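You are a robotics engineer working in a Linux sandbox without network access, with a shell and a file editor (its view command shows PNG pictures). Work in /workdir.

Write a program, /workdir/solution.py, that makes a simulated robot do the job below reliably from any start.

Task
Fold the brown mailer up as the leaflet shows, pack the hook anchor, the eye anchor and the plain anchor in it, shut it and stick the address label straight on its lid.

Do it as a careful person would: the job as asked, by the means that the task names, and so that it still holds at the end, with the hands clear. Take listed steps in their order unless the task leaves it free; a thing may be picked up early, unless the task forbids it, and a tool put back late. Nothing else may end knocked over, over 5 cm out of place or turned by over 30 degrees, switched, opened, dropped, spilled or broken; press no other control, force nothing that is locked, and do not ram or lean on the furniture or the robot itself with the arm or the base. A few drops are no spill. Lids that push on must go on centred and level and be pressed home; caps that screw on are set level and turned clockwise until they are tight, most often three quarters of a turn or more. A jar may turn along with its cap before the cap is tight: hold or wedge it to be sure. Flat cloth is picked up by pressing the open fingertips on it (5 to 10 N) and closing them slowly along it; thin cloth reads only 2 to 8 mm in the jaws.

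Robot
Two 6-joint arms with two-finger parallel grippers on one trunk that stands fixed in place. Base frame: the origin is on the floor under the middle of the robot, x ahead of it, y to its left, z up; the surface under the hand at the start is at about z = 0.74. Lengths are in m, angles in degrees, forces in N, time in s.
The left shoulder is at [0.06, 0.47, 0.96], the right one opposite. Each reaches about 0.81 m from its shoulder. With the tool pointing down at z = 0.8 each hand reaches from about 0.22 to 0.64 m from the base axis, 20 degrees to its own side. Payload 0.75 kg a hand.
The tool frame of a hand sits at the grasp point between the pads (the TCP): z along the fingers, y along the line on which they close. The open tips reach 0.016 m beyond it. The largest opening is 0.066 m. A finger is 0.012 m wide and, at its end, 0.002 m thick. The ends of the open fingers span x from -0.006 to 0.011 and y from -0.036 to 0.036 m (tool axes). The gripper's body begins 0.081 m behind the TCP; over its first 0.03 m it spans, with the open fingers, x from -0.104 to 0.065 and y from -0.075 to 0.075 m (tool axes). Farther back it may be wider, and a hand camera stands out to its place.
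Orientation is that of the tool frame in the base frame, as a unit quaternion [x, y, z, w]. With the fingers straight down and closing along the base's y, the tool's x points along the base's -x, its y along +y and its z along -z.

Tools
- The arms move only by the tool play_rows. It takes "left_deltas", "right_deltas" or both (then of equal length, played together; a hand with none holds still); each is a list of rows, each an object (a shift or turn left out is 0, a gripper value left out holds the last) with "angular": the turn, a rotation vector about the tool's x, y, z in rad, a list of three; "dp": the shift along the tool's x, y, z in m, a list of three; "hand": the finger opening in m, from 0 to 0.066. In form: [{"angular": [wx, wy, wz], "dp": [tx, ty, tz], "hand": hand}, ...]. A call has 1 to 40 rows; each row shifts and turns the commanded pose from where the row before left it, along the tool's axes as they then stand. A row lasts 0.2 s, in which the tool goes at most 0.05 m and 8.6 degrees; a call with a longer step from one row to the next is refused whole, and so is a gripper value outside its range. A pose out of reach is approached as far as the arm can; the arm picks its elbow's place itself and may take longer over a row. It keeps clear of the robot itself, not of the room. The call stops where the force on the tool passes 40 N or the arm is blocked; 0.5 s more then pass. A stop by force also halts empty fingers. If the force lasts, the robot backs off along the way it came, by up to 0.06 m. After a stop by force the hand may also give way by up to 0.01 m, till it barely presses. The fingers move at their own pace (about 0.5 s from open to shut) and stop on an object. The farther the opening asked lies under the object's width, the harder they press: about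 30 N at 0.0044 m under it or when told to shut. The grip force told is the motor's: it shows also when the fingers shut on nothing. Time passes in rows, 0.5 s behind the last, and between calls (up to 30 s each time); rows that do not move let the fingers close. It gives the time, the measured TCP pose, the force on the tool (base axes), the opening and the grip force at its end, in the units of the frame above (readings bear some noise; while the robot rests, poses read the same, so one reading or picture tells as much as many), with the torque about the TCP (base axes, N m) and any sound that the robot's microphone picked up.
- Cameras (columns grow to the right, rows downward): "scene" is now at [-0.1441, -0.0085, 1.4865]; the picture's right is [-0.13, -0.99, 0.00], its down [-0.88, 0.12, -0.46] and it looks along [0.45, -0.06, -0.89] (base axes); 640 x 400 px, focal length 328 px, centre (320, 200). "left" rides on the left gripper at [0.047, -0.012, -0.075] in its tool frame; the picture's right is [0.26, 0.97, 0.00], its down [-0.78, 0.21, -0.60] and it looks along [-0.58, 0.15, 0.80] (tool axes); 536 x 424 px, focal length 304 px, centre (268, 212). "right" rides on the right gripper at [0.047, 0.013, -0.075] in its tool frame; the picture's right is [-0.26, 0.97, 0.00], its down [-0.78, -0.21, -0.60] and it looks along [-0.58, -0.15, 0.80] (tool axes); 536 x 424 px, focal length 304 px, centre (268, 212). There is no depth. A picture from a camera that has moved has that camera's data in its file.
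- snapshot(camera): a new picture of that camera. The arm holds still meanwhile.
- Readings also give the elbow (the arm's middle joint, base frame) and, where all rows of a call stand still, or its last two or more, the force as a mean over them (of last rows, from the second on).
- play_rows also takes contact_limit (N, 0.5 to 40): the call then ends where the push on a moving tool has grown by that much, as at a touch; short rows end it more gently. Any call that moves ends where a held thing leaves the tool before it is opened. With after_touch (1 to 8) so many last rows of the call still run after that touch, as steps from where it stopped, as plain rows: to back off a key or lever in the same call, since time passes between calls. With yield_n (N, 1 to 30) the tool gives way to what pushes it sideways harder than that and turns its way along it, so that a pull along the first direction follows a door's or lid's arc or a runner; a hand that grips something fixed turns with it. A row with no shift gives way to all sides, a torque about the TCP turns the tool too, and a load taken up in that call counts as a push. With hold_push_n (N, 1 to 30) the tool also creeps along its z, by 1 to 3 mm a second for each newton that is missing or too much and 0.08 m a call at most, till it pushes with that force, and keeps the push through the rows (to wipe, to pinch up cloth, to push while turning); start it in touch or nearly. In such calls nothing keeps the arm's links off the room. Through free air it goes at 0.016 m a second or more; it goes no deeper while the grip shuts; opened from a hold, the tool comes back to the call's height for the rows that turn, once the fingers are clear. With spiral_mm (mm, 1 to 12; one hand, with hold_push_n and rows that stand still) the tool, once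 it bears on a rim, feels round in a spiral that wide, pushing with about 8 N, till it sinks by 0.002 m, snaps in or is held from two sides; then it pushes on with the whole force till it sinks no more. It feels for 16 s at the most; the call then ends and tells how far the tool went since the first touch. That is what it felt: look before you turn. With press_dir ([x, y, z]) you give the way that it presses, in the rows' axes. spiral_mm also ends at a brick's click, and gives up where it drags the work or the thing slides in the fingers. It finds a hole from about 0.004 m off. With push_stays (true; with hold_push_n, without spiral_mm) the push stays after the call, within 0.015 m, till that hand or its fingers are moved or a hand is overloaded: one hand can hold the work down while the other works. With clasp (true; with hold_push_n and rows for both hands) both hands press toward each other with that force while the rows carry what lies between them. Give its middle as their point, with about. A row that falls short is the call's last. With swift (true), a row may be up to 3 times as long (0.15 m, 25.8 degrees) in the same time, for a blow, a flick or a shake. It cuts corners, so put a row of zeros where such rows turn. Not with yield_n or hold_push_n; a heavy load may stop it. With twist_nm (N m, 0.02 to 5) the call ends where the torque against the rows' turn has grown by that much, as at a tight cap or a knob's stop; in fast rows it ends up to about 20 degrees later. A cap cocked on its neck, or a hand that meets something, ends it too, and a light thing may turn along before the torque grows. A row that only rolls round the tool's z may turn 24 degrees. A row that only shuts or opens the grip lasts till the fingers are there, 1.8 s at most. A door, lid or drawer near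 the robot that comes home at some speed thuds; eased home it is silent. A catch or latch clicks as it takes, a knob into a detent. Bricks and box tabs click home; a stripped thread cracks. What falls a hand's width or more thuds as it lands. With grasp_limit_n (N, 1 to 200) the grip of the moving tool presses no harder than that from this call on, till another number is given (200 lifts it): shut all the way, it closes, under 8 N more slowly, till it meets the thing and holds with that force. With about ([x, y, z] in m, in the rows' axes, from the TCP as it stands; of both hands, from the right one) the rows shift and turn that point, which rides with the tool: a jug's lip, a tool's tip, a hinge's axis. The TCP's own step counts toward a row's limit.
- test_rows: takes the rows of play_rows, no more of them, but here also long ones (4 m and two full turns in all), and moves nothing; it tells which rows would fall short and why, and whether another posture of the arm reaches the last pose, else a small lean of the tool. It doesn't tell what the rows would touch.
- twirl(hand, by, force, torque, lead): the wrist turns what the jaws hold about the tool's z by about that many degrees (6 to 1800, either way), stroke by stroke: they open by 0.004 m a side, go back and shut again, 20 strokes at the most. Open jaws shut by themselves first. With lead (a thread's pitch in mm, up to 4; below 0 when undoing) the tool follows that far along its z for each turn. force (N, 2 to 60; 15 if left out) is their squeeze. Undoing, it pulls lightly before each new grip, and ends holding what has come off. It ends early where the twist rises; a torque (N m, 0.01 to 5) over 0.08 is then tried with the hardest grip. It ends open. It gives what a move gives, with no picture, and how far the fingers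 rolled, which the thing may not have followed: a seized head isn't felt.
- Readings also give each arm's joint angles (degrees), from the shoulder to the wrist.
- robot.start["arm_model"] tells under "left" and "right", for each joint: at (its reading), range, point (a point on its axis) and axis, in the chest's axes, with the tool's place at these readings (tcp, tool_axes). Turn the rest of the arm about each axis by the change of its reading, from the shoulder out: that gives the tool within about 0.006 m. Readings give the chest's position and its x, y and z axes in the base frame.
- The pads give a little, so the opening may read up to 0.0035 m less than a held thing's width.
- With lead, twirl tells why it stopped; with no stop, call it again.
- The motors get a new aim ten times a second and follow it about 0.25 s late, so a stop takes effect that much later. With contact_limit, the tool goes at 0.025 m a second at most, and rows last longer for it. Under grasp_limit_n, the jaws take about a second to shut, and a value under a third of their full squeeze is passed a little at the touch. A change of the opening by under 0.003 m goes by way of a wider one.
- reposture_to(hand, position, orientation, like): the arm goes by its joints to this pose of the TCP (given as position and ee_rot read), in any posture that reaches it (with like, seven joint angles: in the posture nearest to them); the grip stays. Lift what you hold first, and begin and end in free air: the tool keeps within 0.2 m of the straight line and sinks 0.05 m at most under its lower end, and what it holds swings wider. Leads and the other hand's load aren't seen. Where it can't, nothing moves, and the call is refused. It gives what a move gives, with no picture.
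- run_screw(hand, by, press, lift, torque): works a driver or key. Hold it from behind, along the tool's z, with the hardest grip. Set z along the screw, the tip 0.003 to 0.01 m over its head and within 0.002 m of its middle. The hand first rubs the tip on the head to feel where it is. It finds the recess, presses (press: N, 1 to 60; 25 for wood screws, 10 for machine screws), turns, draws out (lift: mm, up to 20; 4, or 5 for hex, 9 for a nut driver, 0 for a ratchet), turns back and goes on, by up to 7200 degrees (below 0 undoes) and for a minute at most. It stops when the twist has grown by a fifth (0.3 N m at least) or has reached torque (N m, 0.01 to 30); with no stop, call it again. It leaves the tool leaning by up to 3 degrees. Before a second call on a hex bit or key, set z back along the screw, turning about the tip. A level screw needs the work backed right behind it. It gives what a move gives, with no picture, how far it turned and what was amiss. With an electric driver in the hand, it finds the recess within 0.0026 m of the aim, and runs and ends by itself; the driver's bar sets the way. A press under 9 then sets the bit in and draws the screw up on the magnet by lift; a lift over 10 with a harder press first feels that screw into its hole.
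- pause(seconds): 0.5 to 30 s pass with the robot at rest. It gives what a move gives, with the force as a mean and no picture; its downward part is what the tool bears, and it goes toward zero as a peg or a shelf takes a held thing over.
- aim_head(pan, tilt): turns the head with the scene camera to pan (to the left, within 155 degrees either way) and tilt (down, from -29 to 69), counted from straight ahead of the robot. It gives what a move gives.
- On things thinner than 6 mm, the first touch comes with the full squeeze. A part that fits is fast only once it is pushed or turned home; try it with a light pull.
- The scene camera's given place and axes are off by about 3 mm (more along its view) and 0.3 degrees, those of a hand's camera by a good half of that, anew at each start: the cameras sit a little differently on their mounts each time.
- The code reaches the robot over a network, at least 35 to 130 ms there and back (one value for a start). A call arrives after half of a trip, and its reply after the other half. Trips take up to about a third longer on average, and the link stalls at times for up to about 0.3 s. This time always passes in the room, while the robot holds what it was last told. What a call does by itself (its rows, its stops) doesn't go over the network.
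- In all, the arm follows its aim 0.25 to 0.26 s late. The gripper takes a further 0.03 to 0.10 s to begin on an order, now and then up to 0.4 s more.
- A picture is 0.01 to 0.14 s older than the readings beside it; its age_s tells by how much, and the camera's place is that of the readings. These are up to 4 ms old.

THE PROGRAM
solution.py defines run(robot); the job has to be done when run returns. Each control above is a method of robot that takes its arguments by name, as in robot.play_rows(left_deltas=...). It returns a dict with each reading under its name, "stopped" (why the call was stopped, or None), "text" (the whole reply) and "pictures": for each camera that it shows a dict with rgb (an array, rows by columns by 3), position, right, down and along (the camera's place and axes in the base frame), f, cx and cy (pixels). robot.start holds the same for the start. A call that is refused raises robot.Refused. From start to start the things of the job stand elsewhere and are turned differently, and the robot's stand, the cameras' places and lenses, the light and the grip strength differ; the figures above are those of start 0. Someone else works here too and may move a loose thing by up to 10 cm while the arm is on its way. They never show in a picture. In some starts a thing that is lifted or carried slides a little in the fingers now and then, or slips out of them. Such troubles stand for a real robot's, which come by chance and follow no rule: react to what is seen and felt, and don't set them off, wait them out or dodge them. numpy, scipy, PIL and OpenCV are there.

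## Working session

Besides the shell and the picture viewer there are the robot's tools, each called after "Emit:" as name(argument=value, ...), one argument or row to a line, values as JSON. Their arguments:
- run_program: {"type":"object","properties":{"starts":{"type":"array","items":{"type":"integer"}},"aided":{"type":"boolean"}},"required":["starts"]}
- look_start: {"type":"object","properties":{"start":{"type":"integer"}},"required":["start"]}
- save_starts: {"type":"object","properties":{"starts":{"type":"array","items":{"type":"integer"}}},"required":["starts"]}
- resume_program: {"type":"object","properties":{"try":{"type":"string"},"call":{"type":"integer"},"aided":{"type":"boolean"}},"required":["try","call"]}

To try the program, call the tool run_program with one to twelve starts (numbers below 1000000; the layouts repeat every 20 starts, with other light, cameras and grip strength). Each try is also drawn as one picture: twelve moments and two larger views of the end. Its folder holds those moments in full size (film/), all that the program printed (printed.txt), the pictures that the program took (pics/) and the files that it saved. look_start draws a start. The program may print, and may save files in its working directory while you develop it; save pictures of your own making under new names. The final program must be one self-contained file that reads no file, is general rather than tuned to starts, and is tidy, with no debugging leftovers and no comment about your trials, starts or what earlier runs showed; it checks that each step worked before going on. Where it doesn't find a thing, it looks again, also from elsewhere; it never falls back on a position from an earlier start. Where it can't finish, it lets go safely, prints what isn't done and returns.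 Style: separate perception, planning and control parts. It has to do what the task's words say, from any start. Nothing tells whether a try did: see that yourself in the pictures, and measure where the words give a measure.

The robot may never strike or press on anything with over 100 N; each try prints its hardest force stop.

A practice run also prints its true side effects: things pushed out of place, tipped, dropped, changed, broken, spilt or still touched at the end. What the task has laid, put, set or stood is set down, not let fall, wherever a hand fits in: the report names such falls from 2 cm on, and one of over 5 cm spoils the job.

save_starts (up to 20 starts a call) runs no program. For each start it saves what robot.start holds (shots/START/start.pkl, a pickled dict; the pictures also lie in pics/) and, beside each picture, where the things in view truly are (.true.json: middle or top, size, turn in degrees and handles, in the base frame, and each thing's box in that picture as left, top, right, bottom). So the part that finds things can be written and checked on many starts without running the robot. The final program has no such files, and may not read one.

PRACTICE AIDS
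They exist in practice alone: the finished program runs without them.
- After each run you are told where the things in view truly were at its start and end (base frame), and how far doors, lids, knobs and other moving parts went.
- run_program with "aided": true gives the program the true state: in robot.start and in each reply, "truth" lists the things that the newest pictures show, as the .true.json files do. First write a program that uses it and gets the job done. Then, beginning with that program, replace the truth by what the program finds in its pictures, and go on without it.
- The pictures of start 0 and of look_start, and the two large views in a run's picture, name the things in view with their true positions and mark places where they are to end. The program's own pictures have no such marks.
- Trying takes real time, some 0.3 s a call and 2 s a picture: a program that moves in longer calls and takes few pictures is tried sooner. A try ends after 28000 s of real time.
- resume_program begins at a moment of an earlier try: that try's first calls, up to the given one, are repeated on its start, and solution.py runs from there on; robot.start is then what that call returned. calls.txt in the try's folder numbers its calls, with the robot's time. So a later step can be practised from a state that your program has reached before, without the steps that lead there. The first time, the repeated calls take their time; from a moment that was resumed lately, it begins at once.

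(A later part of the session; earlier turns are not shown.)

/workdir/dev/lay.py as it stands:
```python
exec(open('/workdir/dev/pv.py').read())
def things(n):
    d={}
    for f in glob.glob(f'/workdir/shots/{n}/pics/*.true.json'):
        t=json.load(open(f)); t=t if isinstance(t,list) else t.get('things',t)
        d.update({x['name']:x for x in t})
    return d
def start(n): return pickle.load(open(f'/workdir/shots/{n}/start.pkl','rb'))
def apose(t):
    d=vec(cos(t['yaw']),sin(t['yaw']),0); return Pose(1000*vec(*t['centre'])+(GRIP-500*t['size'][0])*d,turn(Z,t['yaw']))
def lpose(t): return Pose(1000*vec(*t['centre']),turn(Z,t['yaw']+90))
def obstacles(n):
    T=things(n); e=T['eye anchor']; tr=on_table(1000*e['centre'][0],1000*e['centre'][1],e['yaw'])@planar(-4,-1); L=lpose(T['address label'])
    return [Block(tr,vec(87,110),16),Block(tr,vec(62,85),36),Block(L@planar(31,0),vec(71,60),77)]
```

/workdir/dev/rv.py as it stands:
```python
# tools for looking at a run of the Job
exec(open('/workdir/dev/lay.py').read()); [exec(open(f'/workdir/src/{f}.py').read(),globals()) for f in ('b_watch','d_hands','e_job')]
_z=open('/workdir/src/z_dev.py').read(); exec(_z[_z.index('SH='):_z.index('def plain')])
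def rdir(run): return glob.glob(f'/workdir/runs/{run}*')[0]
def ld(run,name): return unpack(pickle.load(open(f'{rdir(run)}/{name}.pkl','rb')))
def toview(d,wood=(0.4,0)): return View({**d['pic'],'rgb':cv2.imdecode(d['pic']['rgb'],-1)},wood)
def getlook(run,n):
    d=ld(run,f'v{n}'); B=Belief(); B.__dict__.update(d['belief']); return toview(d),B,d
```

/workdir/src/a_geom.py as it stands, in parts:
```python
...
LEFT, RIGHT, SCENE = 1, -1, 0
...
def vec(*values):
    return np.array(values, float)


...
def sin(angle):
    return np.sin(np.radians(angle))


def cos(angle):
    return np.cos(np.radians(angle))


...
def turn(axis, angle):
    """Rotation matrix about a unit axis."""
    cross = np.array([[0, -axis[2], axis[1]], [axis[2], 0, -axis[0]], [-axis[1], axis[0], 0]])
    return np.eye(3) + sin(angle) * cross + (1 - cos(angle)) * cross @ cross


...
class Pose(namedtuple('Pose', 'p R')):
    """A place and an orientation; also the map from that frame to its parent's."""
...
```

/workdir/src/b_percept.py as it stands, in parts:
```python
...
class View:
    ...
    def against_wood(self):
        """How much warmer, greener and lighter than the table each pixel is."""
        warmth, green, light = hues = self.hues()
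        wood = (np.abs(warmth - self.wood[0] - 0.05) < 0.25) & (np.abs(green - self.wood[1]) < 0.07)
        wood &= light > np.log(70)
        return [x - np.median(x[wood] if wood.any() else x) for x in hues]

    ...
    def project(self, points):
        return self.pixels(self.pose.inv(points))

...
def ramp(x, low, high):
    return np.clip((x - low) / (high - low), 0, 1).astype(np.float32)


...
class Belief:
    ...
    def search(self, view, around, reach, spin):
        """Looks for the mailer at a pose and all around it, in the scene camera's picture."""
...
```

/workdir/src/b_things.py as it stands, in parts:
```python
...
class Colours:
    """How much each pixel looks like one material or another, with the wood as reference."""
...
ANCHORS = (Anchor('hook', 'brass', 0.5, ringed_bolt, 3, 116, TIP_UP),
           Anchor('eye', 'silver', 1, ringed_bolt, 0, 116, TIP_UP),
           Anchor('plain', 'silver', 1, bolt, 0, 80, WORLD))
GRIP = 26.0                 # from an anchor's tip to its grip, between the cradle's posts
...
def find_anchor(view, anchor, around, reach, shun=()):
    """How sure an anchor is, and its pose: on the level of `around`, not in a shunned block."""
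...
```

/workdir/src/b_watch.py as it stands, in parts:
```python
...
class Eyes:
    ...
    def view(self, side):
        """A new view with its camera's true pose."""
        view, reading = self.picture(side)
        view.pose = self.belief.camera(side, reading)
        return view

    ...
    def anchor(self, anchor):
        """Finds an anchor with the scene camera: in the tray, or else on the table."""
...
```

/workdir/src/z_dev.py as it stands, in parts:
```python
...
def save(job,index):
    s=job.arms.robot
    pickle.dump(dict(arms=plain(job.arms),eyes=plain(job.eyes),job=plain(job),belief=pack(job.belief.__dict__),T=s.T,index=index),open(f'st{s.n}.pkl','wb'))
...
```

```bash
cd /workdir; cat > /tmp/a1.py <<'E'
exec(open('/workdir/dev/rv.py').read())
from PIL import Image
ims=[]
for n in (247,268,291):
    d=ld('070_start433',f'f{n}'); v=toview(d); rgb=np.asarray(v.rgb).astype(np.uint8)
    c=v.project(vec(460,-300,756)).astype(int); print(c)
    cr=lambda im: cv2.resize(im[max(c[1]-55,0):c[1]+55,c[0]-70:c[0]+70],None,fx=3.5,fy=3.5,interpolation=cv2.INTER_CUBIC)
    s=(Colours(v).silver*255).astype(np.uint8)
    ims.append(np.vstack([cr(rgb),cr(np.dstack([s]*3))]))
Image.fromarray(np.hstack(ims)).save('/tmp/a1.png')
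E
OMP_NUM_THREADS=1 python3 /tmp/a1.py; sed -n '/pack the eye/,/pack the plain/p' runs/069_start405/printed.txt | cut -c1-170
```

```text
[398 167]
[398 167]
[398 167]
## 279 pack the eye anchor t=853
281 search ok 0.87/89 err(-0.5,-1.0,1.6,-0.3) at(390,-23,0) 1s
283 find_anchor 0.72 [ 346. -456.  756.] err(-4.7,4.5,1.0,-3.6)
285 find_anchor 0.88 [ 344. -450.  759.] err(-3.7,-1.4,4.3,0.9)
287   near pack:2282 r(3,-0,24) e(2.8,-0.1,-3.1) F(-1,0,3) w35.7
288   work pack:2282 r(0,0,12) e(0.4,0.5,-1.8) F(1,-2,2) w20.2 box(-82,-422,175) tilt0
289   work pack:2282 r(4,1,13) e(-1.8,1.0,-0.5) F(-7,-2,-0) w13.0 box(-82,-422,175) tilt0
  ~~ 291 right off [ 6.9 -6.4 10.7] [-0.2  0.7  0.4]
292   hover pack:2285 r(-13,18,27) e(-0.3,-6.4,-11.0) F(3,3,-5) w13.0
296   work pack:2292 r(10,-0,12) e(3.8,-0.1,-1.3) F(4,1,4) w13.0 box(-82,-422,175) tilt0
Trying to pack the eye anchor: a hand was stopped on its way.
303 search ok 0.86/89 err(-0.6,-1.2,1.6,-0.1) at(390,-23,0) 1s
305 right ok 0.73/109 err(-0.9,-1.3,1.6,0.0) at(390,-23,0)
306 find_anchor 0.01 [345. -84. 753.] err(-42.6,-365.9,-1.4,79.0)
   inside False False [ -87. -432.   14.] -175
309 find_anchor 0.72 [ 339. -456.  756.] err(-3.8,4.3,2.0,-4.1)
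311 find_anchor 0.89 [ 338. -451.  759.] err(-3.6,-0.8,5.4,-0.3)
313   near pack:2282 r(2,-2,24) e(2.1,-2.5,-3.2) F(4,1,4) w35.5
314   work pack:2282 r(-2,2,13) e(-2.0,1.8,-0.7) F(-2,-1,4) w13.2 box(-87,-422,175) tilt0
317 right ok 0.86/47 err(-0.7,-0.9,1.5,0.0) at(390,-23,0)
318   near pack:2288 r(-12,24,14) e(-0.1,-0.5,-4.4) F(4,4,-0) w13.2
319   work pack:2288 r(-10,25,12) e(1.9,1.1,3.6) F(-9,-14,3) w13.2 box(1,1,-0) tilt0
322 right ok 0.73/110 err(-1.5,-0.0,1.5,-0.0) at(390,-23,0)
323 find_anchor 0.88 [379.  -1. 752.] err(-3.5,-1.8,-0.5,0.2)
   inside True True [-10. -13.  13.] -91
## 324 pack the plain anchor t=958
END 449 step 19/19 t=1293 ['pack the eye anchor x2']
```

View /tmp/a1.png

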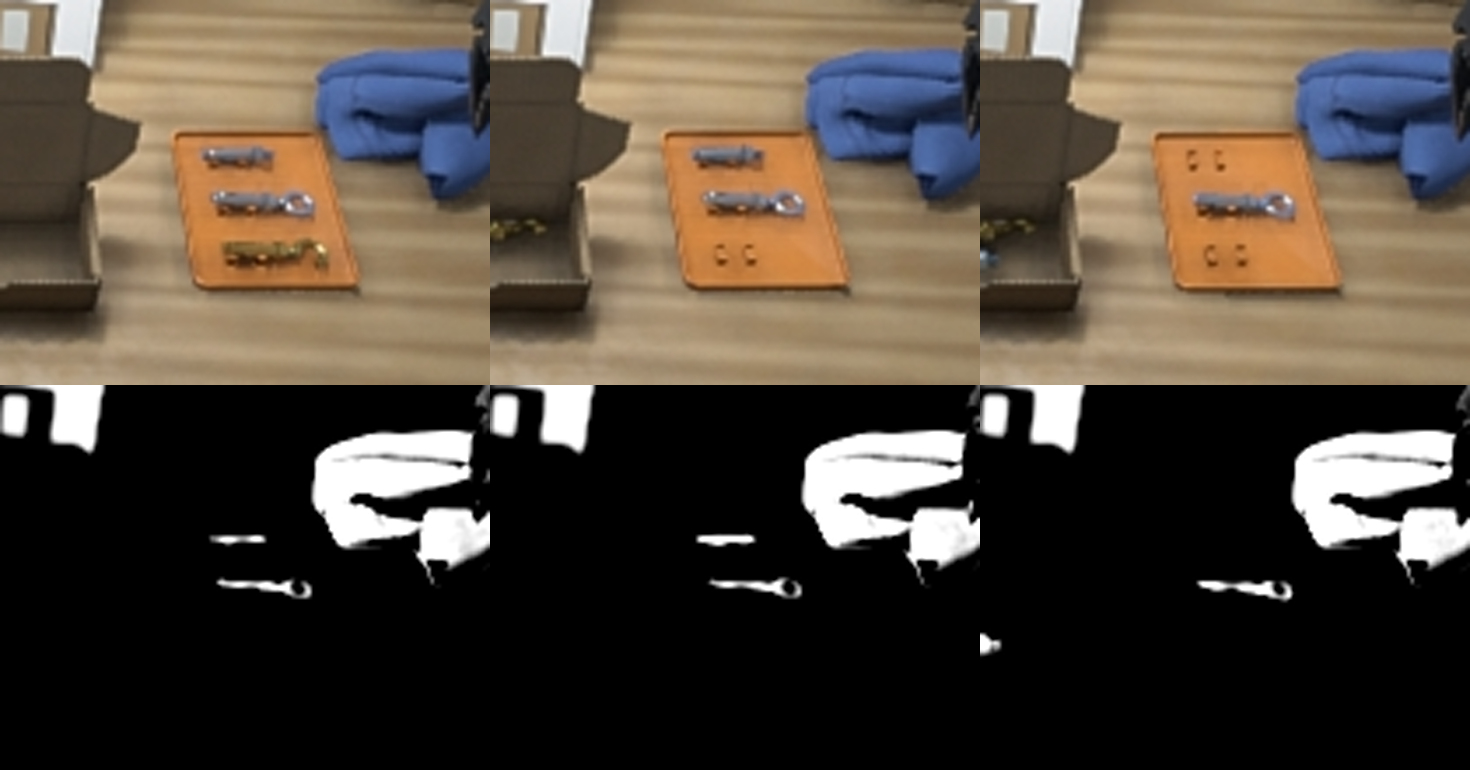

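```bash
cd /workdir; sed -n '/^class View/,/^def measure_mount/p' src/b_percept.py | head -120; cat > /tmp/a2.py <<'E'
exec(open('/workdir/dev/rv.py').read())
from PIL import Image
st=ld('070_start433','st262'); print(st['eyes']['wood'], st['eyes']['tray'])
ims=[]
for n in (268,291,270):
    d=ld('070_start433',f'f{n}'); side=SCENE if n!=270 else RIGHT
    v=toview(d,st['eyes']['wood'][side]); v.pose=d['pose']; rgb=np.asarray(v.rgb).astype(np.uint8)
    a=d['args']; print(a)
    c=v.project(vec(460,-300,756)).astype(int); print(c)
    cr=lambda im: cv2.resize(im[max(c[1]-55,0):c[1]+55,c[0]-70:c[0]+70],None,fx=3.5,fy=3.5,interpolation=cv2.INTER_CUBIC) if n!=270 else cv2.resize(im,(490,385))
    s=(Colours(v).silver*255).astype(np.uint8)
    ims.append(np.vstack([cr(rgb),cr(np.dstack([s]*3))]))
    w,g,l=v.against_wood()
    if n==268:
        p=v.project(vec(460,-290,758)).astype(int); print(w[p[1]-4:p[1]+5,p[0]-5:p[0]+25:3].round(2)*10); print(l[p[1]-4:p[1]+5,p[0]-5:p[0]+25:3].round(2)*10)
Image.fromarray(np.hstack(ims)).save('/tmp/a1.png')
E
OMP_NUM_THREADS=1 python3 /tmp/a2.py
```

```text
class View:
    """A picture with its camera, whose pose is in the base frame.

    `wood` is the table's hue in that camera; if not given, it is taken from this picture."""

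    def __init__(self, picture, wood=None):
        axes = np.column_stack([picture[key] for key in ('right', 'down', 'along')])
        self.pose = Pose(1000 * vec(*picture['position']), Rotation.from_matrix(axes).as_matrix())
        self.f, self.centre = picture['f'], vec(picture['cx'], picture['cy']) - 0.5
        self.rgb = np.asarray(picture['rgb'])[..., :3].astype(np.float32)
        log = np.log(self.rgb + 6)
        self.light = log.mean(2)
        self.warmth = log[..., 0] - log[..., 2]
        smooth, tint = (cv2.GaussianBlur(x, (0, 0), 1) for x in (self.rgb, self.warmth))
        dark = smooth.max(2) < 75
        black = dark & (tint < np.percentile(tint[dark], 35) + 0.3) if dark.any() else dark
        black = cv2.morphologyEx(black.astype(np.uint8), cv2.MORPH_OPEN, np.ones((4, 4)))
        self.robot = cv2.dilate(black, np.ones((7, 7))).astype(np.float32)
        self.wood = self.table_hue() if wood is None else wood

    def cover_fingers(self, mount, gap):
        """Marks where a hand's camera sees its own fingers."""
        for flip in (1, -1):
            corners = [(x, flip * (gap / 2 + y), -back)
                       for xs, ys, back in FINGER_SLICES for x in xs for y in ys]
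            pixels = np.clip(self.pixels(mount.inv(corners)), -4000, 4000).astype(np.int32)
            cv2.fillConvexPoly(self.robot, cv2.convexHull(pixels), 1)

    def cover_plate(self):
        """Marks where the scene camera sees the robot's mounting plate."""
        self.robot[MOUNTING_PLATE.distance(self.plane(TABLE + MOUNTING_PLATE.top)) < 6] = 1

    def hues(self):
        """How warm, green and light each pixel is."""
        log = np.log(cv2.GaussianBlur(self.rgb, (0, 0), 0.6) + 6)
        return [log @ mix for mix in ([1, 0, -1], [-0.65, 1, -0.35], [0, 1, 0])]

    def table_hue(self):
        pixels = self.project(TABLE_SPOTS)
        shown = self.sample(self.robot, pixels, 1) == 0
        require(shown.any(), 'the table is not in view')
        return [np.nanmedian(self.sample(x, pixels)[shown]) for x in self.hues()[:2]]

    def against_wood(self):
        """How much warmer, greener and lighter than the table each pixel is."""
        warmth, green, light = hues = self.hues()
        wood = (np.abs(warmth - self.wood[0] - 0.05) < 0.25) & (np.abs(green - self.wood[1]) < 0.07)
        wood &= light > np.log(70)
        return [x - np.median(x[wood] if wood.any() else x) for x in hues]

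    def pixels(self, points):
        """Pixels of points given in the camera's frame."""
        return points[..., :2] / np.maximum(points[..., 2:], 1) * self.f + self.centre

    def project(self, points):
        return self.pixels(self.pose.inv(points))

    def rays(self, pixels):
        pixels = np.asarray(pixels, float)
        rays = np.concatenate([(pixels - self.centre) / self.f, np.ones_like(pixels[..., :1])], -1)
        return rays @ self.pose.R.T

    def cast(self, pixels, height):
        """Where the rays through pixels meet a level plane."""
        rays = self.rays(pixels)
        return self.pose.p + rays * (height - self.pose.p[2]) / rays[..., 2:]

    def plane(self, height):
        """For each pixel, the point of a level plane that it shows."""
        return self.cast(np.indices(self.light.shape)[::-1].transpose(1, 2, 0), height)

    @staticmethod
    def sample(image, pixels, outside=np.nan):
        flat = pixels.reshape(len(pixels), -1, 2).astype(np.float32)
        values = cv2.remap(np.asarray(image, np.float32), flat[..., 0], flat[..., 1],
                           cv2.INTER_LINEAR, borderValue=(outside,) * 4)
        return values.reshape(pixels.shape[:-1] + image.shape[2:])


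def build_marks():
    """The lines of each panel: (start, end, whether it is the panel's crease)."""
    marks = {name: [] for name in PANELS}
    for name, panel in PANELS.items():
        creases = [other for key, other in PANELS.items() if name in (key, other.parent)
                   and other.parent is not None]
        outline = np.c_[panel.outline, np.full(len(panel.outline), CARD / 2)]
        if np.cross(outline, np.roll(outline, -1, 0))[:, 2].sum() < 0:
            outline = outline[::-1]
        for a, b in zip(outline, np.roll(outline, -1, 0)):
            on = [c for c in creases
                  if np.abs(np.cross(np.array([a, b]) - c.point, c.axis)).max() < 0.1]
            if not on or on[0] is panel:
                marks[name].append((a, b, bool(on)))
    return marks


MARKS = build_marks()


def within(outline, points, margin):
    """Which points lie inside a convex outline, or within margin of it."""
    hull = cv2.convexHull(outline.astype(np.float32))[:, 0]
    sides = np.roll(hull, -1, 0) - hull
    normals = sides[:, ::-1] * [1, -1] / np.linalg.norm(sides, axis=1, keepdims=True)
    return ((points[:, None, :2] - hull) * normals).sum(2).max(1) < margin


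class Sketch:
    """Short pieces of the mailer's lines that a camera sees; `seen` is the mailer's pose
    in the camera's frame."""

    def __init__(self, view, seen, angles, panels=NAMES):
        self.pitch = np.clip(7000 / np.linalg.norm(seen.p), 8, 14)
        eye, places = seen.inv.p, fold(angles)
        rows = [row for name in panels for mark in MARKS[name]
                for row in self.cut(view, seen @ places[name], name, angles.get(name, 0), *mark)]
        self.count = len(rows)
        if rows:
            self.owner, self.beside, self.flat, self.along, self.scored = map(np.array, zip(*rows))
            shown = ~self.hidden(self.place(self.flat, angles), eye, places)
{0: [np.float32(0.33012348), np.float32(-0.004541859)], 1: [np.float32(0.3050211), np.float32(0.0039083026)], -1: [np.float32(0.21232721), np.float32(0.013832028)]} Block(pose=Pose(p=array([ 460.5, -318. ,  740. ]), R=array([[ 0., -1.,  0.],
       [ 1.,  0.,  0.],
       [ 0.,  0.,  1.]])), half=array([ 86.6, 109.1]), top=16.0)
[('eye',), Pose(p=array([ 460.4, -318.1,  756. ]), R=array([[ 0., -1.,  0.],
       [ 1.,  0.,  0.],
       [ 0.,  0.,  1.]])), 100, [Block(pose=Pose(p=array([388.9, -27.7, 741.8]), R=array([[ 1.,  0.,  0.],
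       [-0.,  1.,  0.],
       [ 0.,  0.,  1.]])), half=array([ 62., 104.]), top=60)]]
[397 169]
[[ 3.8  4.   4.1  4.1  4.1  4.2  4.5  2.5  3.6  5.8]
 [ 1.5  1.7  1.7  1.8  2.   2.4  2.7 -0.4  1.   4.8]
 [-0.9 -1.  -1.3 -0.9 -0.7 -0.4  0.1 -2.6 -1.2  3.3]
 [-1.9 -3.  -3.3 -2.8 -2.8 -2.9 -2.5 -2.9 -2.   1.3]
 [-0.6 -2.6 -3.3 -2.3 -3.2 -3.8 -4.  -2.3 -1.2 -0.4]
 [ 2.   0.5 -1.4  0.1 -1.7 -2.8 -3.9 -2.7 -0.9 -1.1]
 [ 5.2  4.4  2.9  2.   1.7 -0.4 -1.3 -3.  -1.8 -1.1]
 [ 8.7  6.6  6.1  6.8  4.7  3.1  2.4 -2.  -2.2 -0.1]
 [ 8.   7.4  6.1  7.3  5.7  4.9  4.   1.3  0.1  2.2]]
[[ 0.2  0.1  0.1  0.4  0.1  0.3  0.2  0.5  0.7  0.4]
 [ 0.3 -0.3  0.2  0.5  0.1  0.2  0.2  0.2  0.6  0.5]
 [ 0.5 -1.7 -0.4 -0.2 -0.3 -0.2  0.3 -0.9  0.2  0.6]
 [-0.3 -1.1 -0.7 -0.8 -0.8 -0.2  0.4 -2.4 -0.   0.8]
 [-1.2 -1.8 -1.7 -1.9 -1.7 -0.4 -0.2 -2.1 -0.6  0.9]
 [-1.9 -5.6 -4.5 -2.9 -3.7 -1.8 -3.8  1.1 -0.8 -0.3]
 [-2.9 -7.1 -8.7 -2.4 -6.5 -3.9 -7.2  3.  -0.5 -1. ]
 [-4.4 -6.5 -8.2 -6.  -6.5 -5.4 -6.7  0.2 -0.4 -1.2]
 [-2.8 -4.7 -4.7 -4.7 -4.4 -4.  -3.9 -2.7 -2.4 -1.8]]
[('plain',), Pose(p=array([ 455.6, -318.8,  756. ]), R=array([[ 0., -1.,  0.],
       [ 1.,  0.,  0.],
       [ 0.,  0.,  1.]])), 100, [Block(pose=Pose(p=array([388.8, -27.8, 741.8]), R=array([[ 1.,  0.,  0.],
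       [-0.,  1.,  0.],
       [ 0.,  0.,  1.]])), half=array([ 62., 104.]), top=60)]]
[397 169]
[('eye',), Pose(p=array([ 530.2, -290.4,  759.5]), R=array([[ 0. ,  1. ,  0. ],
       [-1. ,  0. , -0.1],
       [-0.1,  0. ,  1. ]])), 45]
[152 129]
```

View /tmp/a1.png

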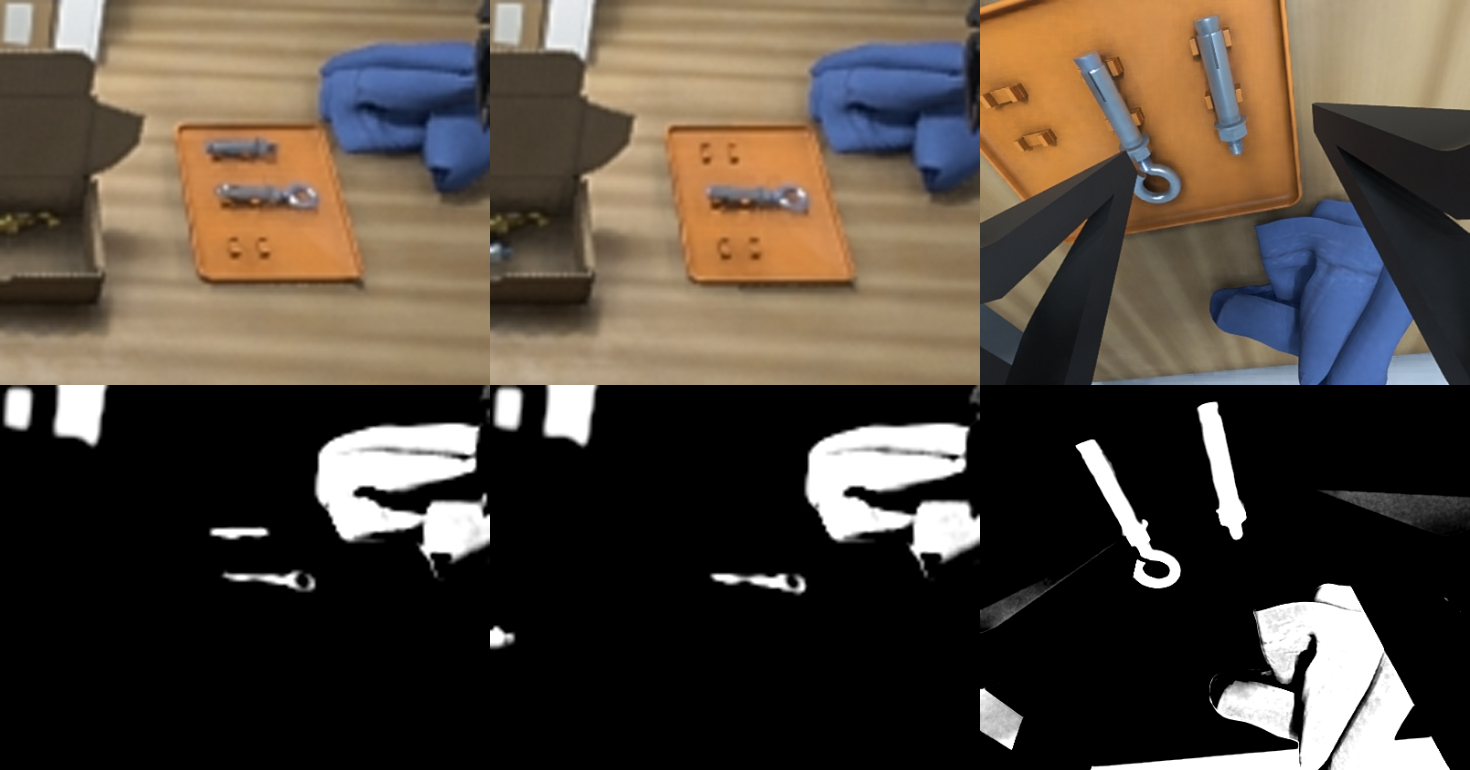

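```bash
cd /workdir; cat > /tmp/a3.py <<'E'
exec(open('/workdir/dev/rv.py').read())
import os,re as _re
_C=Colours
def variant(lo,hi):
    class C(_C):
        def __init__(s,view):
            super().__init__(view); w,g,l=view.against_wood()
            s.silver=ramp(-w,lo,hi)*(1-ramp(-w,1.1,1.3))*ramp(l,-0.85,-0.55)
    return C
for D in sorted(glob.glob('runs/070_start*')+glob.glob('runs/069_start*')):
    run=os.path.basename(D); txt=open(D+'/printed.txt').read()
    m=_re.search(r'## (\d+) pack the eye anchor.*?(\d+) find_anchor.*?(\d+) find_anchor',txt,_re.S)
    if not m: continue
    st=ld(run,'st'+m[1]); o=run
    for n,side in ((m[2],SCENE),(m[3],RIGHT)):
        d=ld(run,'f'+n); v=toview(d,st['eyes']['wood'][side]); v.pose=d['pose']; a=d['args']
        def tp(name):
            t=d['T'][name+' anchor']; L=116 if name=='eye' else 80; dd=vec(cos(t['yaw']),sin(t['yaw']),0); p=1000*vec(*t['centre'])+(GRIP-L/2)*dd; p[2]=a[1].p[2]; return Pose(p,turn(Z,t['yaw']))
        for lo,hi in ((0.15,0.35),(0,0.3),(-0.1,0.25)) if side==SCENE else ((0.15,0.35),(0,0.3)):
            Colours=variant(lo,hi)
            o+=' %.2f/%.2f'%(find_anchor(v,ANCHORS[1],tp('eye'),15)[0],find_anchor(v,ANCHORS[1],tp('plain'),15)[0])
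        o+=' |'
    print(o,flush=True)
E
OMP_NUM_THREADS=1 python3 /tmp/a3.py
```

```text
069_start200 0.62/0.43 0.65/0.44 0.66/0.43 | 0.72/0.40 0.75/0.42 |
069_start203 0.45/0.33 0.56/0.37 0.59/0.37 | 0.69/0.40 0.72/0.44 |
069_start214 0.55/0.45 0.62/0.47 0.64/0.47 | 0.72/0.41 0.76/0.43 |
069_start218 0.58/0.39 0.61/0.40 0.61/0.39 | 0.70/0.39 0.73/0.41 |
069_start401 0.51/0.41 0.57/0.43 0.60/0.42 | 0.68/0.36 0.71/0.38 |
069_start405 0.72/0.50 0.72/0.50 0.70/0.48 | 0.84/0.56 0.86/0.56 |
069_start406 0.56/0.41 0.59/0.44 0.60/0.44 | 0.71/0.40 0.73/0.40 |
069_start411 0.51/0.42 0.58/0.44 0.61/0.44 | 0.71/0.37 0.75/0.40 |
069_start412 0.57/0.41 0.61/0.44 0.60/0.43 | 0.71/0.37 0.74/0.38 |
069_start415 0.53/0.39 0.59/0.42 0.61/0.43 | 0.72/0.38 0.75/0.43 |
070_start420 0.61/0.43 0.65/0.44 0.65/0.44 | 0.74/0.37 0.77/0.39 |
070_start421 0.52/0.38 0.56/0.43 0.57/0.44 | 0.68/0.39 0.71/0.41 |
070_start422 0.43/0.38 0.52/0.41 0.53/0.41 | 0.72/0.38 0.75/0.40 |
070_start424 0.55/0.45 0.62/0.46 0.64/0.46 | 0.71/0.40 0.74/0.43 |
070_start426 0.57/0.32 0.61/0.41 0.62/0.45 | 0.70/0.38 0.73/0.40 |
070_start427 0.52/0.34 0.57/0.39 0.57/0.40 | 0.72/0.38 0.76/0.39 |
070_start428 0.49/0.38 0.55/0.39 0.56/0.40 | 0.71/0.39 0.74/0.42 |
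070_start429 0.51/0.37 0.56/0.39 0.58/0.40 | 0.78/0.35 0.81/0.37 |
070_start430 0.52/0.41 0.56/0.43 0.56/0.43 | 0.72/0.38 0.75/0.40 |
070_start433 0.34/0.34 0.47/0.37 0.52/0.38 | 0.74/0.51 0.77/0.53 |
070_start434 0.59/0.42 0.64/0.45 0.65/0.45 | 0.73/0.41 0.76/0.43 |
070_start436 0.61/0.40 0.60/0.43 0.57/0.44 | 0.74/0.32 0.76/0.34 |
```

```bash
cd /workdir; ls runs | tr '\n' ' ' | cut -c1-900; echo; for a in hook eye plain; do echo "== $a"; for d in runs/0[67]*_start*; do [ -f $d/printed.txt ] && awk -v a="pack the $a" -v d=${d:5} '/^## /{on=index($0,a)>0} on&&/find_anchor/{e=$NF} on&&/work (pack|pick)/&&!/box\(-?[0-9],/{o=o" | "$4" "$7; ee=e} END{if(o)print d,ee,o}' $d/printed.txt; done; done
```

```text
002_start0 003_start0 004_start18 005_start18 006_start18 007_start18 008_start18 009_start18 010_start18 011_start18 012_start18 013_start18 014_start18 015_start18 016_start18 017_start18 018_start18 019_start18 020_start18 021_start18 022_start18 023_start18 024_start18 025_start18 026_start18 027_start18 028_start18 029_start18 030_start18 031_start18 032_start18 033_start18 034_start18 035_start18 036_start18 037_start18 038_start18 039_start18 040_start18 041_start18 042_start18 043_start18 044_start18 045_start18 046_start18 047_start18 048_start18 049_start18 050_start18 051_start18 052_start18 053_start0 053_start10 053_start19 053_start5 054_start19 055_start10 055_start19 056_start19 057_start10 057_start19 057_start3 057_start7 058_start0 058_start16 058_start19 058_start3 058_start5 058_start7 059_start19 060_start19 061_start19 062_start0 062_start12 062_start16 062_start19

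== hook
063_start0 err(-4.5,4.1,1.0,-1.3)  | r(-0,2,12) w12.9 | r(30,20,10) w12.8
063_start13 err(-7.3,2.7,1.0,-1.3)  | r(-0,2,11) w12.9 | r(29,18,9) w12.8
063_start16 err(8.0,-2.8,1.0,2.6)  | r(-0,-2,12) w22.8 | r(0,-0,12) w22.3
063_start18 err(-2.2,-0.2,1.0,-1.2)  | r(1,-0,9) w12.8 | r(30,18,9) w12.7
063_start19 err(-3.8,-7.2,1.0,-1.2)  | r(1,-0,9) w12.9 | r(28,19,11) w12.8
063_start2 err(-5.6,-2.6,1.0,-1.1)  | r(-1,0,9) w13.0 | r(29,18,8) w13.0
063_start3 err(-5.7,-1.2,1.0,0.1)  | r(2,2,10) w12.9 | r(28,18,10) w12.9
063_start4 err(-5.9,-2.7,1.0,-0.6)  | r(1,-0,9) w13.0 | r(29,20,10) w12.9
063_start5 err(-5.1,-0.3,1.0,0.3)  | r(2,-2,12) w13.1 | r(29,19,10) w13.2
063_start7 err(-7.9,-4.2,1.0,-0.6)  | r(-1,2,11) w13.0 | r(29,19,10) w12.9
063_start8 err(-3.6,3.4,1.0,-1.1)  | r(-0,0,11) w12.9 | r(29,19,9) w12.9
063_start9 err(-7.8,-4.1,1.0,-1.0)  | r(-2,0,8) w12.2 | r(27,17,9) w11.6
064_start101 err(0.1,-6.6,4.8,0.7)  | r(0,-1,13) w12.9 | r(30,27,11) w12.8
064_start106 err(-3.4,-5.1,5.1,0.6)  | r(1,-2,13) w12.6 | r(29,26,10) w12.6
064_start110 err(0.5,1.6,5.2,0.1)  | r(3,1,13) w13.0 | r(28,26,10) w13.0
064_start111 err(-2.5,-5.8,5.2,0.4)  | r(2,1,12) w13.2 | r(28,25,9) w13.1
064_start112 err(-3.2,-2.4,5.1,0.2)  | r(-1,1,15) w12.7 | r(28,27,10) w12.6
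064_start114 err(-6.7,-1.8,5.3,0.9)  | r(-1,-0,13) w21.4 | r(-8,2,15) w21.4 | r(7,1,15) w12.8 | r(30,27,12) w12.8
064_start115 err(-4.8,-3.5,5.4,-0.5)  | r(1,-0,14) w13.1 | r(28,26,11) w13.1
064_start117 err(-4.1,-3.5,5.3,-0.1)  | r(-0,2,15) w12.9 | r(28,27,12) w12.8
064_start120 err(-0.2,3.0,5.0,-0.7)  | r(0,0,15) w12.8 | r(28,27,11) w12.8
064_start125 err(-3.9,-0.9,4.4,1.0)  | r(-1,0,12) w21.5 | r(-10,-0,14) w21.5 | r(3,-0,14) w12.7 | r(29,27,11) w12.7
064_start136 err(7.9,-2.9,5.2,0.9)  | r(1,-1,15) w12.7 | r(29,-22,10) w12.7
064_start139 err(-0.2,-8.4,4.9,-1.3)  | r(1,-0,12) w13.1 | r(30,26,10) w13.1
069_start200 err(3.4,4.2,4.7,-1.5)  | r(5,0,11) w12.7
069_start203 err(1.0,-0.9,4.6,1.0)  | r(4,3,14) w12.9
069_start214 err(-2.9,-3.7,5.5,0.3)  | r(1,0,13) w12.8
069_start218 err(3.9,-0.9,4.8,0.6)  | r(3,2,13) w13.0
069_start401 err(3.7,-8.0,5.0,0.8)  | r(4,1,14) w12.8
069_start405 err(1.0,-0.4,4.2,0.9)  | r(1,2,12) w13.0
069_start406 err(-0.1,-5.7,5.1,-0.0)  | r(0,0,14) w12.9
069_start411 err(1.0,-6.2,5.4,-0.2)  | r(2,0,13) w12.9
069_start412 err(0.9,-4.5,5.1,0.2)  | r(0,-1,14) w13.0
069_start415 err(-2.0,-3.8,5.2,-0.2)  | r(1,0,13) w13.2
070_start420 err(3.5,2.7,5.2,-1.0)  | r(-0,3,13) w12.9
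070_start421 err(3.7,-7.8,5.0,0.8)  | r(1,-1,13) w12.8
070_start422 err(0.4,-3.3,5.0,-0.0)  | r(2,0,14) w12.8
070_start424 err(0.5,-3.7,5.2,-0.5)  | r(2,0,13) w13.1
070_start426 err(0.9,-4.9,5.3,0.0)  | r(3,1,13) w12.8
070_start427 err(-2.3,-4.2,4.6,0.4)  | r(-0,-3,12) w13.0
070_start428 err(2.4,3.3,4.9,-0.2)  | r(0,-0,13) w12.9
070_start429 err(-0.6,-8.5,5.4,0.5)  | r(2,-2,12) w13.0
070_start430 err(3.6,0.8,5.2,-0.5)  | r(1,0,12) w12.9
070_start433 err(0.5,1.1,5.7,-0.1)  | r(-1,2,16) w12.8
070_start434 err(-2.7,-5.0,5.6,0.4)  | r(4,1,14) w12.9
070_start436 err(10.5,-3.0,4.1,0.6)  | r(2,-0,13) w15.5 | r(4,-1,13) w20.4 | r(-2,-0,12) w12.9
== eye
063_start0 err(0.8,68.4,1.0,1.8)  | r(-1,1,10) w21.2 | r(4,0,9) w21.4 | r(-122,-100,32) w8.2 | r(-2,2,11) w21.6 | r(4,0,10) w13.0
063_start13 err(3.2,3.0,1.0,0.1)  | r(-7,-97,34) w8.6 | r(0,1,9) w21.7 | r(2,-1,10) w21.7 | r(-121,-79,33) w8.6
063_start18 err(4.7,-0.1,1.0,0.1)  | r(-2,-0,9) w21.4 | r(3,1,9) w10.9
063_start19 err(5.0,-5.7,1.0,-0.6)  | r(2,-2,9) w21.8 | r(1,-0,8) w21.8 | r(-119,-98,31) w8.4 | r(-5,-95,34) w8.6 | r(-1,1,10) w21.8 | r(0,-1,9) w21.8
063_start2 err(0.9,-5.2,1.0,1.0)  | r(-3,0,10) w13.1 | r(-11,16,7) w13.1
063_start3 err(1.1,-0.8,1.0,3.1)  | r(-0,-2,8) w21.3
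063_start4 err(2.0,-1.9,1.0,0.7)  | r(-1,-1,10) w21.3 | r(2,-0,9) w21.2 | r(-111,-113,32) w8.6 | r(-1,1,10) w21.5 | r(1,-0,9) w21.5
063_start5 err(-6.1,-1.2,1.0,-0.4)  | r(1,2,9) w13.2 | r(-10,19,9) w13.1
063_start7 err(-3.0,61.8,1.0,2.2)  | r(-1,1,11) w21.2 | r(1,-1,11) w21.4 | r(-114,-103,32) w8.4 | r(-4,1,12) w12.7 | r(-14,16,9) w12.7
063_start8 err(5.1,5.0,1.0,0.4)  | r(-1,-1,9) w21.8 | r(1,0,13) w21.0 | r(-119,-106,32) w8.6
063_start9 err(2.0,-3.8,1.0,0.0)  | r(0,-0,11) w21.6 | r(-2,-1,11) w21.5 | r(-122,-100,31) w8.5 | r(-2,-1,13) w21.6 | r(4,-0,9) w12.9
064_start101 err(3.0,-4.3,4.8,0.7)  | r(1,-0,13) w13.1 | r(-8,29,14) w13.1
064_start106 err(0.9,-4.2,4.7,-0.1)  | r(-1,-1,14) w13.0 | r(-10,24,11) w13.0
064_start110 err(1.9,2.5,5.0,-1.4)  | r(2,-1,13) w12.8 | r(-10,25,12) w12.8
064_start111 err(1.3,-5.8,4.8,-0.3)  | r(0,0,14) w13.2 | r(-9,21,10) w13.2
064_start112 err(0.1,-1.6,4.7,-0.6)  | r(0,-1,13) w12.8 | r(-12,24,11) w12.8
064_start114 err(-1.1,-0.8,5.0,-0.1)  | r(-0,1,14) w12.9 | r(-12,23,10) w12.9
064_start115 err(-0.8,-3.1,4.8,0.3)  | r(-6,-97,34) w8.3 | r(1,-0,12) w13.3 | r(-10,27,11) w13.3
064_start117 err(-0.2,-2.6,4.9,0.5)  | r(0,-0,14) w13.0 | r(-11,22,10) w13.0
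064_start120 err(3.9,3.3,4.9,-0.5)  | r(4,1,14) w12.9 | r(-13,25,12) w12.9
064_start125 err(-3.8,0.2,4.2,-0.1)  | r(1,0,12) w15.3 | r(-11,26,8) w13.1
064_start136 err(9.5,-1.0,3.2,0.2)  | r(-2,-1,12) w13.0 | r(-13,-25,9) w13.0
064_start139 err(4.8,-6.7,4.6,-1.1)  | r(4,1,13) w13.3 | r(-13,25,11) w13.3
069_start200 err(3.3,4.9,4.7,-0.5)  | r(2,0,13) w13.1
069_start203 err(1.2,1.1,5.0,-0.8)  | r(4,1,12) w12.9
069_start214 err(-2.1,-0.6,5.1,-0.6)  | r(2,1,13) w13.2
069_start218 err(4.4,0.6,4.8,-1.1)  | r(1,1,14) w13.1
069_start401 err(4.0,-5.3,4.7,-0.6)  | r(1,-0,12) w13.1
069_start405 err(-3.6,-0.8,5.4,-0.3)  | r(0,0,12) w20.2 | r(4,1,13) w13.0 | r(10,-0,12) w13.0 | r(-2,2,13) w13.2
069_start406 err(1.1,-4.6,4.9,0.4)  | r(1,-2,12) w13.0
069_start411 err(1.5,-4.5,4.9,-1.0)  | r(-1,-2,14) w13.0
069_start412 err(1.7,-2.1,4.9,0.9)  | r(2,1,15) w13.0
069_start415 err(-1.7,-2.8,4.9,-0.2)  | r(1,1,14) w12.8
070_start420 err(2.8,1.7,5.1,-0.1)  | r(5,1,14) w12.9
070_start421 err(3.8,-4.3,4.7,-0.7)  | r(0,-1,13) w13.1
070_start422 err(0.5,-2.3,5.6,-0.8)  | r(4,-1,13) w12.6
070_start424 err(0.5,-2.4,4.7,0.2)  | r(0,-0,14) w13.2
070_start426 err(1.7,-3.3,4.8,-0.7)  | r(-2,-0,14) w12.9
070_start427 err(-0.7,-3.9,4.7,0.4)  | r(-5,-94,32) w8.7 | r(3,-0,11) w13.0
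070_start428 err(3.5,3.9,4.9,-1.0)  | r(2,1,12) w12.8
070_start429 err(-1.7,-9.1,5.3,0.1)  | r(1,1,13) w12.7
070_start430 err(3.7,1.3,4.8,-0.2)  | r(3,-0,11) w13.0
070_start433 err(-0.2,66.7,5.0,-0.1)  | r(3,1,13) w12.6
070_start434 err(-2.2,-0.7,5.2,-0.3)  | r(-2,-1,13) w12.8
070_start436 err(8.9,-1.2,3.5,-0.2)  | r(0,-1,11) w13.0
== plain
063_start2 err(0.2,-4.6,0.0,-0.7)  | r(-3,-0,9) w13.1 | r(8,32,7) w13.1
063_start5 err(1.0,-2.4,0.0,0.7)  | r(0,1,10) w22.0 | r(1,0,10) w21.9 | r(2,-0,9) w13.0
063_start7 err(280.5,66.1,4.0,-7.2)  | r(0,-2,8) w13.0 | r(9,33,9) w12.9
064_start101 err(1.9,-4.7,0.0,-0.1)  | r(4,3,10) w12.9 | r(9,40,10) w12.9
064_start106 err(0.4,-5.9,0.0,0.8)  | r(3,2,11) w12.9 | r(8,39,9) w12.9
064_start110 err(0.9,1.3,0.0,-0.3)  | r(0,-1,9) w12.6 | r(7,38,8) w12.6
064_start111 err(-0.3,-5.3,0.0,-0.5)  | r(1,0,9) w12.6 | r(9,39,7) w12.8
064_start112 err(1.0,-1.6,0.0,0.1)  | r(2,3,12) w12.8 | r(8,40,9) w12.8
064_start114 err(-2.0,-1.9,0.0,0.1)  | r(2,1,9) w12.5 | r(9,39,8) w12.5
064_start115 err(-0.6,-5.5,0.0,0.5)  | r(-4,0,10) w12.8 | r(11,41,13) w12.8
064_start117 err(-0.6,-1.1,0.0,-0.7)  | r(1,-2,9) w13.2 | r(9,39,8) w13.1
064_start120 err(1.6,4.7,0.0,-0.5)  | r(-1,1,10) w12.5 | r(8,40,10) w12.5
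064_start125 err(-0.4,-0.2,0.0,0.1)  | r(0,2,10) w13.1 | r(8,39,8) w13.0
064_start136 err(8.5,-1.6,0.0,0.3)  | r(3,1,8) w16.3
064_start139 err(6.2,-6.2,0.0,-1.9)  | r(-0,2,11) w12.9 | r(8,41,10) w12.9
069_start200 err(2.6,4.1,0.0,-0.0)  | r(4,3,11) w12.9
069_start203 err(-0.0,-0.3,0.0,0.3)  | r(5,2,9) w12.8
069_start214 err(-2.6,0.3,0.0,-0.4)  | r(-2,-1,9) w21.6 | r(7,1,9) w11.0 | r(-6,2,10) w22.0 | r(-0,-0,9) w22.0 | r(-4,-1,9) w12.3
069_start218 err(3.9,1.4,0.0,-1.0)  | r(2,3,11) w12.6
069_start401 err(2.5,-4.5,0.0,-1.5)  | r(-1,-2,9) w12.8
069_start405 err(-0.7,-1.4,0.0,0.1)  | r(1,1,10) w13.1
069_start406 err(0.5,-3.9,0.0,-0.9)  | r(1,-3,8) w12.7
069_start411 err(1.6,-4.3,0.0,-1.8)  | r(5,1,9) w20.2 | r(9,1,8) w21.6 | r(-5,2,10) w20.8 | r(3,3,8) w12.6
069_start412 err(-2.8,-3.6,0.0,0.2)  | r(3,1,8) w12.6
069_start415 err(-5.3,-2.7,0.0,-1.0)  | r(1,1,9) w12.8
070_start420 err(3.2,1.9,0.0,-1.8)  | r(1,-1,8) w12.9
070_start421 err(2.8,-5.1,0.0,0.3)  | r(3,0,9) w12.7
070_start422 err(-3.3,-2.4,0.0,-0.0)  | r(-1,-0,10) w12.6
070_start424 err(-0.7,-2.8,0.0,0.2)  | r(0,1,10) w13.1
070_start426 err(1.1,-3.6,0.0,-1.5)  | r(0,-0,9) w12.7
070_start427 err(-2.0,-4.5,0.0,-0.4)  | r(0,1,9) w12.9
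070_start428 err(2.9,3.5,0.0,-1.0)  | r(0,-0,8) w12.8
070_start429 err(-2.3,-9.1,0.0,0.1)  | r(-0,2,10) w13.0
070_start430 err(2.7,1.3,0.0,-0.8)  | r(1,-0,9) w12.7
070_start433 err(287.1,70.9,4.0,-3.6)  | r(-1,2,11) w21.8 | r(9,3,8) w11.4
070_start434 err(-3.3,-0.8,0.0,-0.3)  | r(4,1,10) w19.4 | r(9,0,9) w21.9 | r(-4,2,10) w21.9 | r(2,1,9) w11.8
070_start436 err(8.1,-1.3,0.0,1.1)  | r(2,1,9) w12.9
```

```bash
cd /workdir; for d in runs/070_start* runs/069_start{200,203,214,218,401,405,406,411,412,415}; do n=$(grep "work seat_sides" $d/printed.txt | head -1 | awk '{print $1}'); echo -n "${d:5} "; grep "work seat_sides" $d/printed.txt | head -1 | cut -d' ' -f6- | sed 's/ w[0-9.]*//g; s/ e([^)]*)//g' | tr '\n' ' '; for k in $((n-1)) $n $((n+1)); do grep -A3 "^$k " $d/trace.txt | tail -1 | grep -oE " (Lt|Rt)=[0-9]+" | tr -d '\n'; echo -n " >"; done; tail -1 $d/trace.txt | grep -oE " (Lo|Ro|Lt|Rt|Li|Ri)=[0-9]+" | tr -d '\n'; echo; done; grep -n "SIDE_V\|INNER_V\|TOP_V" src/a_geom.py | head; grep -n "FINGER_SLICES" -A3 src/a_geom.py | head -20
```

```text
070_start420 r(32,-31,32) F(-7,-9,2) box(32,66,2) tilt0  Lt=80 Rt=80 > Lt=80 Rt=80 > Lt=80 Rt=80 > Lo=90 Ro=90 Lt=92 Rt=81 Li=87 Ri=98
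070_start421 r(30,-42,32) F(-7,-8,2) box(52,54,-6) tilt0  Lt=80 Rt=80 > Lt=80 Rt=80 > Lt=80 Rt=80 > Lo=90 Ro=90 Lt=88 Rt=80 Li=91 Ri=100
070_start422 r(32,-24,35) F(-6,-10,7) box(36,71,5) tilt0  Lt=80 Rt=79 > Lt=80 Rt=79 > Lt=80 Rt=79 > Lo=90 Ro=90 Lt=93 Rt=86 Li=86 Ri=94
070_start424 r(31,-41,34) F(-7,-7,2) box(51,51,-7) tilt0  Lt=79 Rt=80 > Lt=79 Rt=80 > Lt=79 Rt=80 > Lo=90 Ro=90 Lt=87 Rt=90 Li=92 Ri=89
070_start426 r(45,-12,33) F(-7,-9,2) box(50,85,3) tilt0  Lt=80 Rt=81 > Lt=80 Rt=82 > Lt=80 Rt=81 > Lo=90 Ro=90 Lt=83 Rt=86 Li=96 Ri=93
070_start427 r(22,-16,34) F(-2,-5,5) box(24,78,6) tilt0  Lt=79 Rt=80 > Lt=79 Rt=80 > Lt=79 Rt=79 > Lo=90 Ro=90 Lt=80 Rt=86 Li=99 Ri=94
070_start428 r(36,-22,33) F(-6,-9,2) box(30,76,5) tilt0  Lt=80 Rt=81 > Lt=80 Rt=81 > Lt=80 Rt=81 > Lo=90 Ro=90 Lt=84 Rt=90 Li=95 Ri=89
070_start429 r(21,-32,33) F(-6,-8,2) box(25,66,7) tilt0  Lt=79 Rt=77 > Lt=79 Rt=77 > Lt=79 Rt=76 > Lo=90 Ro=90 Lt=79 Rt=76 Li=100 Ri=103
070_start430 r(49,-13,34) F(-8,-9,2) box(49,87,3) tilt0  Lt=80 Rt=81 > Lt=80 Rt=81 > Lt=80 Rt=81 > Lo=90 Ro=90 Lt=85 Rt=89 Li=94 Ri=90
070_start433 r(12,-23,34) F(-6,-10,2) box(7,73,8) tilt0  Lt=80 Rt=80 > Lt=80 Rt=80 > Lt=80 Rt=80 > Lo=90 Ro=90 Lt=91 Rt=85 Li=88 Ri=94
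070_start434 r(33,-11,34) F(-6,-10,5) box(38,84,4) tilt0  Lt=80 Rt=81 > Lt=80 Rt=81 > Lt=80 Rt=80 > Lo=90 Ro=90 Lt=91 Rt=93 Li=88 Ri=86
070_start436 r(18,-22,34) F(-7,-11,7) box(15,70,8) tilt0  Lt=79 Rt=79 > Lt=79 Rt=80 > Lt=79 Rt=79 > Lo=90 Ro=90 Lt=81 Rt=85 Li=98 Ri=94
069_start200 r(34,-5,35) F(-4,-6,5) box(30,93,5) tilt0  Lt=80 Rt=81 > Lt=80 Rt=80 > Lt=80 Rt=80 > Lo=90 Ro=90 Lt=83 Rt=92 Li=96 Ri=87
069_start203 r(40,-5,34) F(-5,-9,1) box(22,89,18) tilt1  Lt=80 Rt=80 > Lt=80 Rt=81 > Lt=80 Rt=80 > Lo=90 Ro=90 Lt=84 Rt=90 Li=95 Ri=89
069_start214 r(22,-11,33) F(-7,-10,2) box(20,83,8) tilt0  Lt=79 Rt=80 > Lt=79 Rt=80 > Lt=79 Rt=80 > Lo=90 Ro=90 Lt=91 Rt=82 Li=88 Ri=97
069_start218 r(36,-22,34) F(-6,-8,3) box(37,77,3) tilt0  Lt=80 Rt=80 > Lt=80 Rt=80 > Lt=80 Rt=80 > Lo=90 Ro=90 Lt=80 Rt=90 Li=99 Ri=89
069_start401 r(32,-42,33) F(-8,-8,4) box(55,53,-7) tilt0  Lt=80 Rt=80 > Lt=80 Rt=80 > Lt=80 Rt=80 > Lo=90 Ro=90 Lt=83 Rt=80 Li=96 Ri=99
069_start405 r(35,-11,34) F(-6,-9,2) box(37,86,4) tilt0  Lt=79 Rt=79 > Lt=79 Rt=80 > Lt=79 Rt=79 > Lo=90 Ro=90 Lt=85 Rt=89 Li=94 Ri=90
069_start406 r(31,-38,34) F(-8,-8,4) box(51,56,-5) tilt0  Lt=80 Rt=80 > Lt=80 Rt=81 > Lt=80 Rt=80 > Lo=90 Ro=90 Lt=83 Rt=80 Li=96 Ri=99
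069_start411 r(26,-22,33) F(-8,-10,2) box(39,73,-1) tilt1  Lt=80 Rt=81 > Lt=80 Rt=81 > Lt=80 Rt=81 > Lo=90 Ro=90 Lt=82 Rt=92 Li=98 Ri=87
069_start412 r(44,-21,34) F(-5,-7,2) box(48,75,4) tilt0  Lt=80 Rt=80 > Lt=80 Rt=80 > Lt=80 Rt=80 > Lo=90 Ro=90 Lt=80 Rt=89 Li=99 Ri=90
069_start415 r(32,-40,33) F(-6,-7,3) box(54,53,-6) tilt1  Lt=80 Rt=81 > Lt=80 Rt=81 > Lt=80 Rt=81 > Lo=90 Ro=90 Lt=81 Rt=84 Li=98 Ri=95
248:WALL_U, EAR_V, SIDE_V, WING_V = 56.5, 95.0, 98.3, 87.0     # creases of the flat blank
249:TOP_V, INNER_V, INNER_END = 156.5, 163.2, 218.5
268:    add('base', None, (0, 0), U, mirrored([(-WALL_U, SIDE_V), (WALL_U, SIDE_V)]))
287:        add(('outer', side), 'base', (0, side * SIDE_V), side * V,
288:            strip(SIDE_V, 57.5, TOP_V, 57.5))
289:        add(('top', side), ('outer', side), (0, side * TOP_V), side * V,
290:            strip(TOP_V, 57.5, INNER_V, 54))
291:        add(('inner', side), ('top', side), (0, side * INNER_V), side * V,
292:            strip(INNER_V, 54, INNER_END, 52))
```

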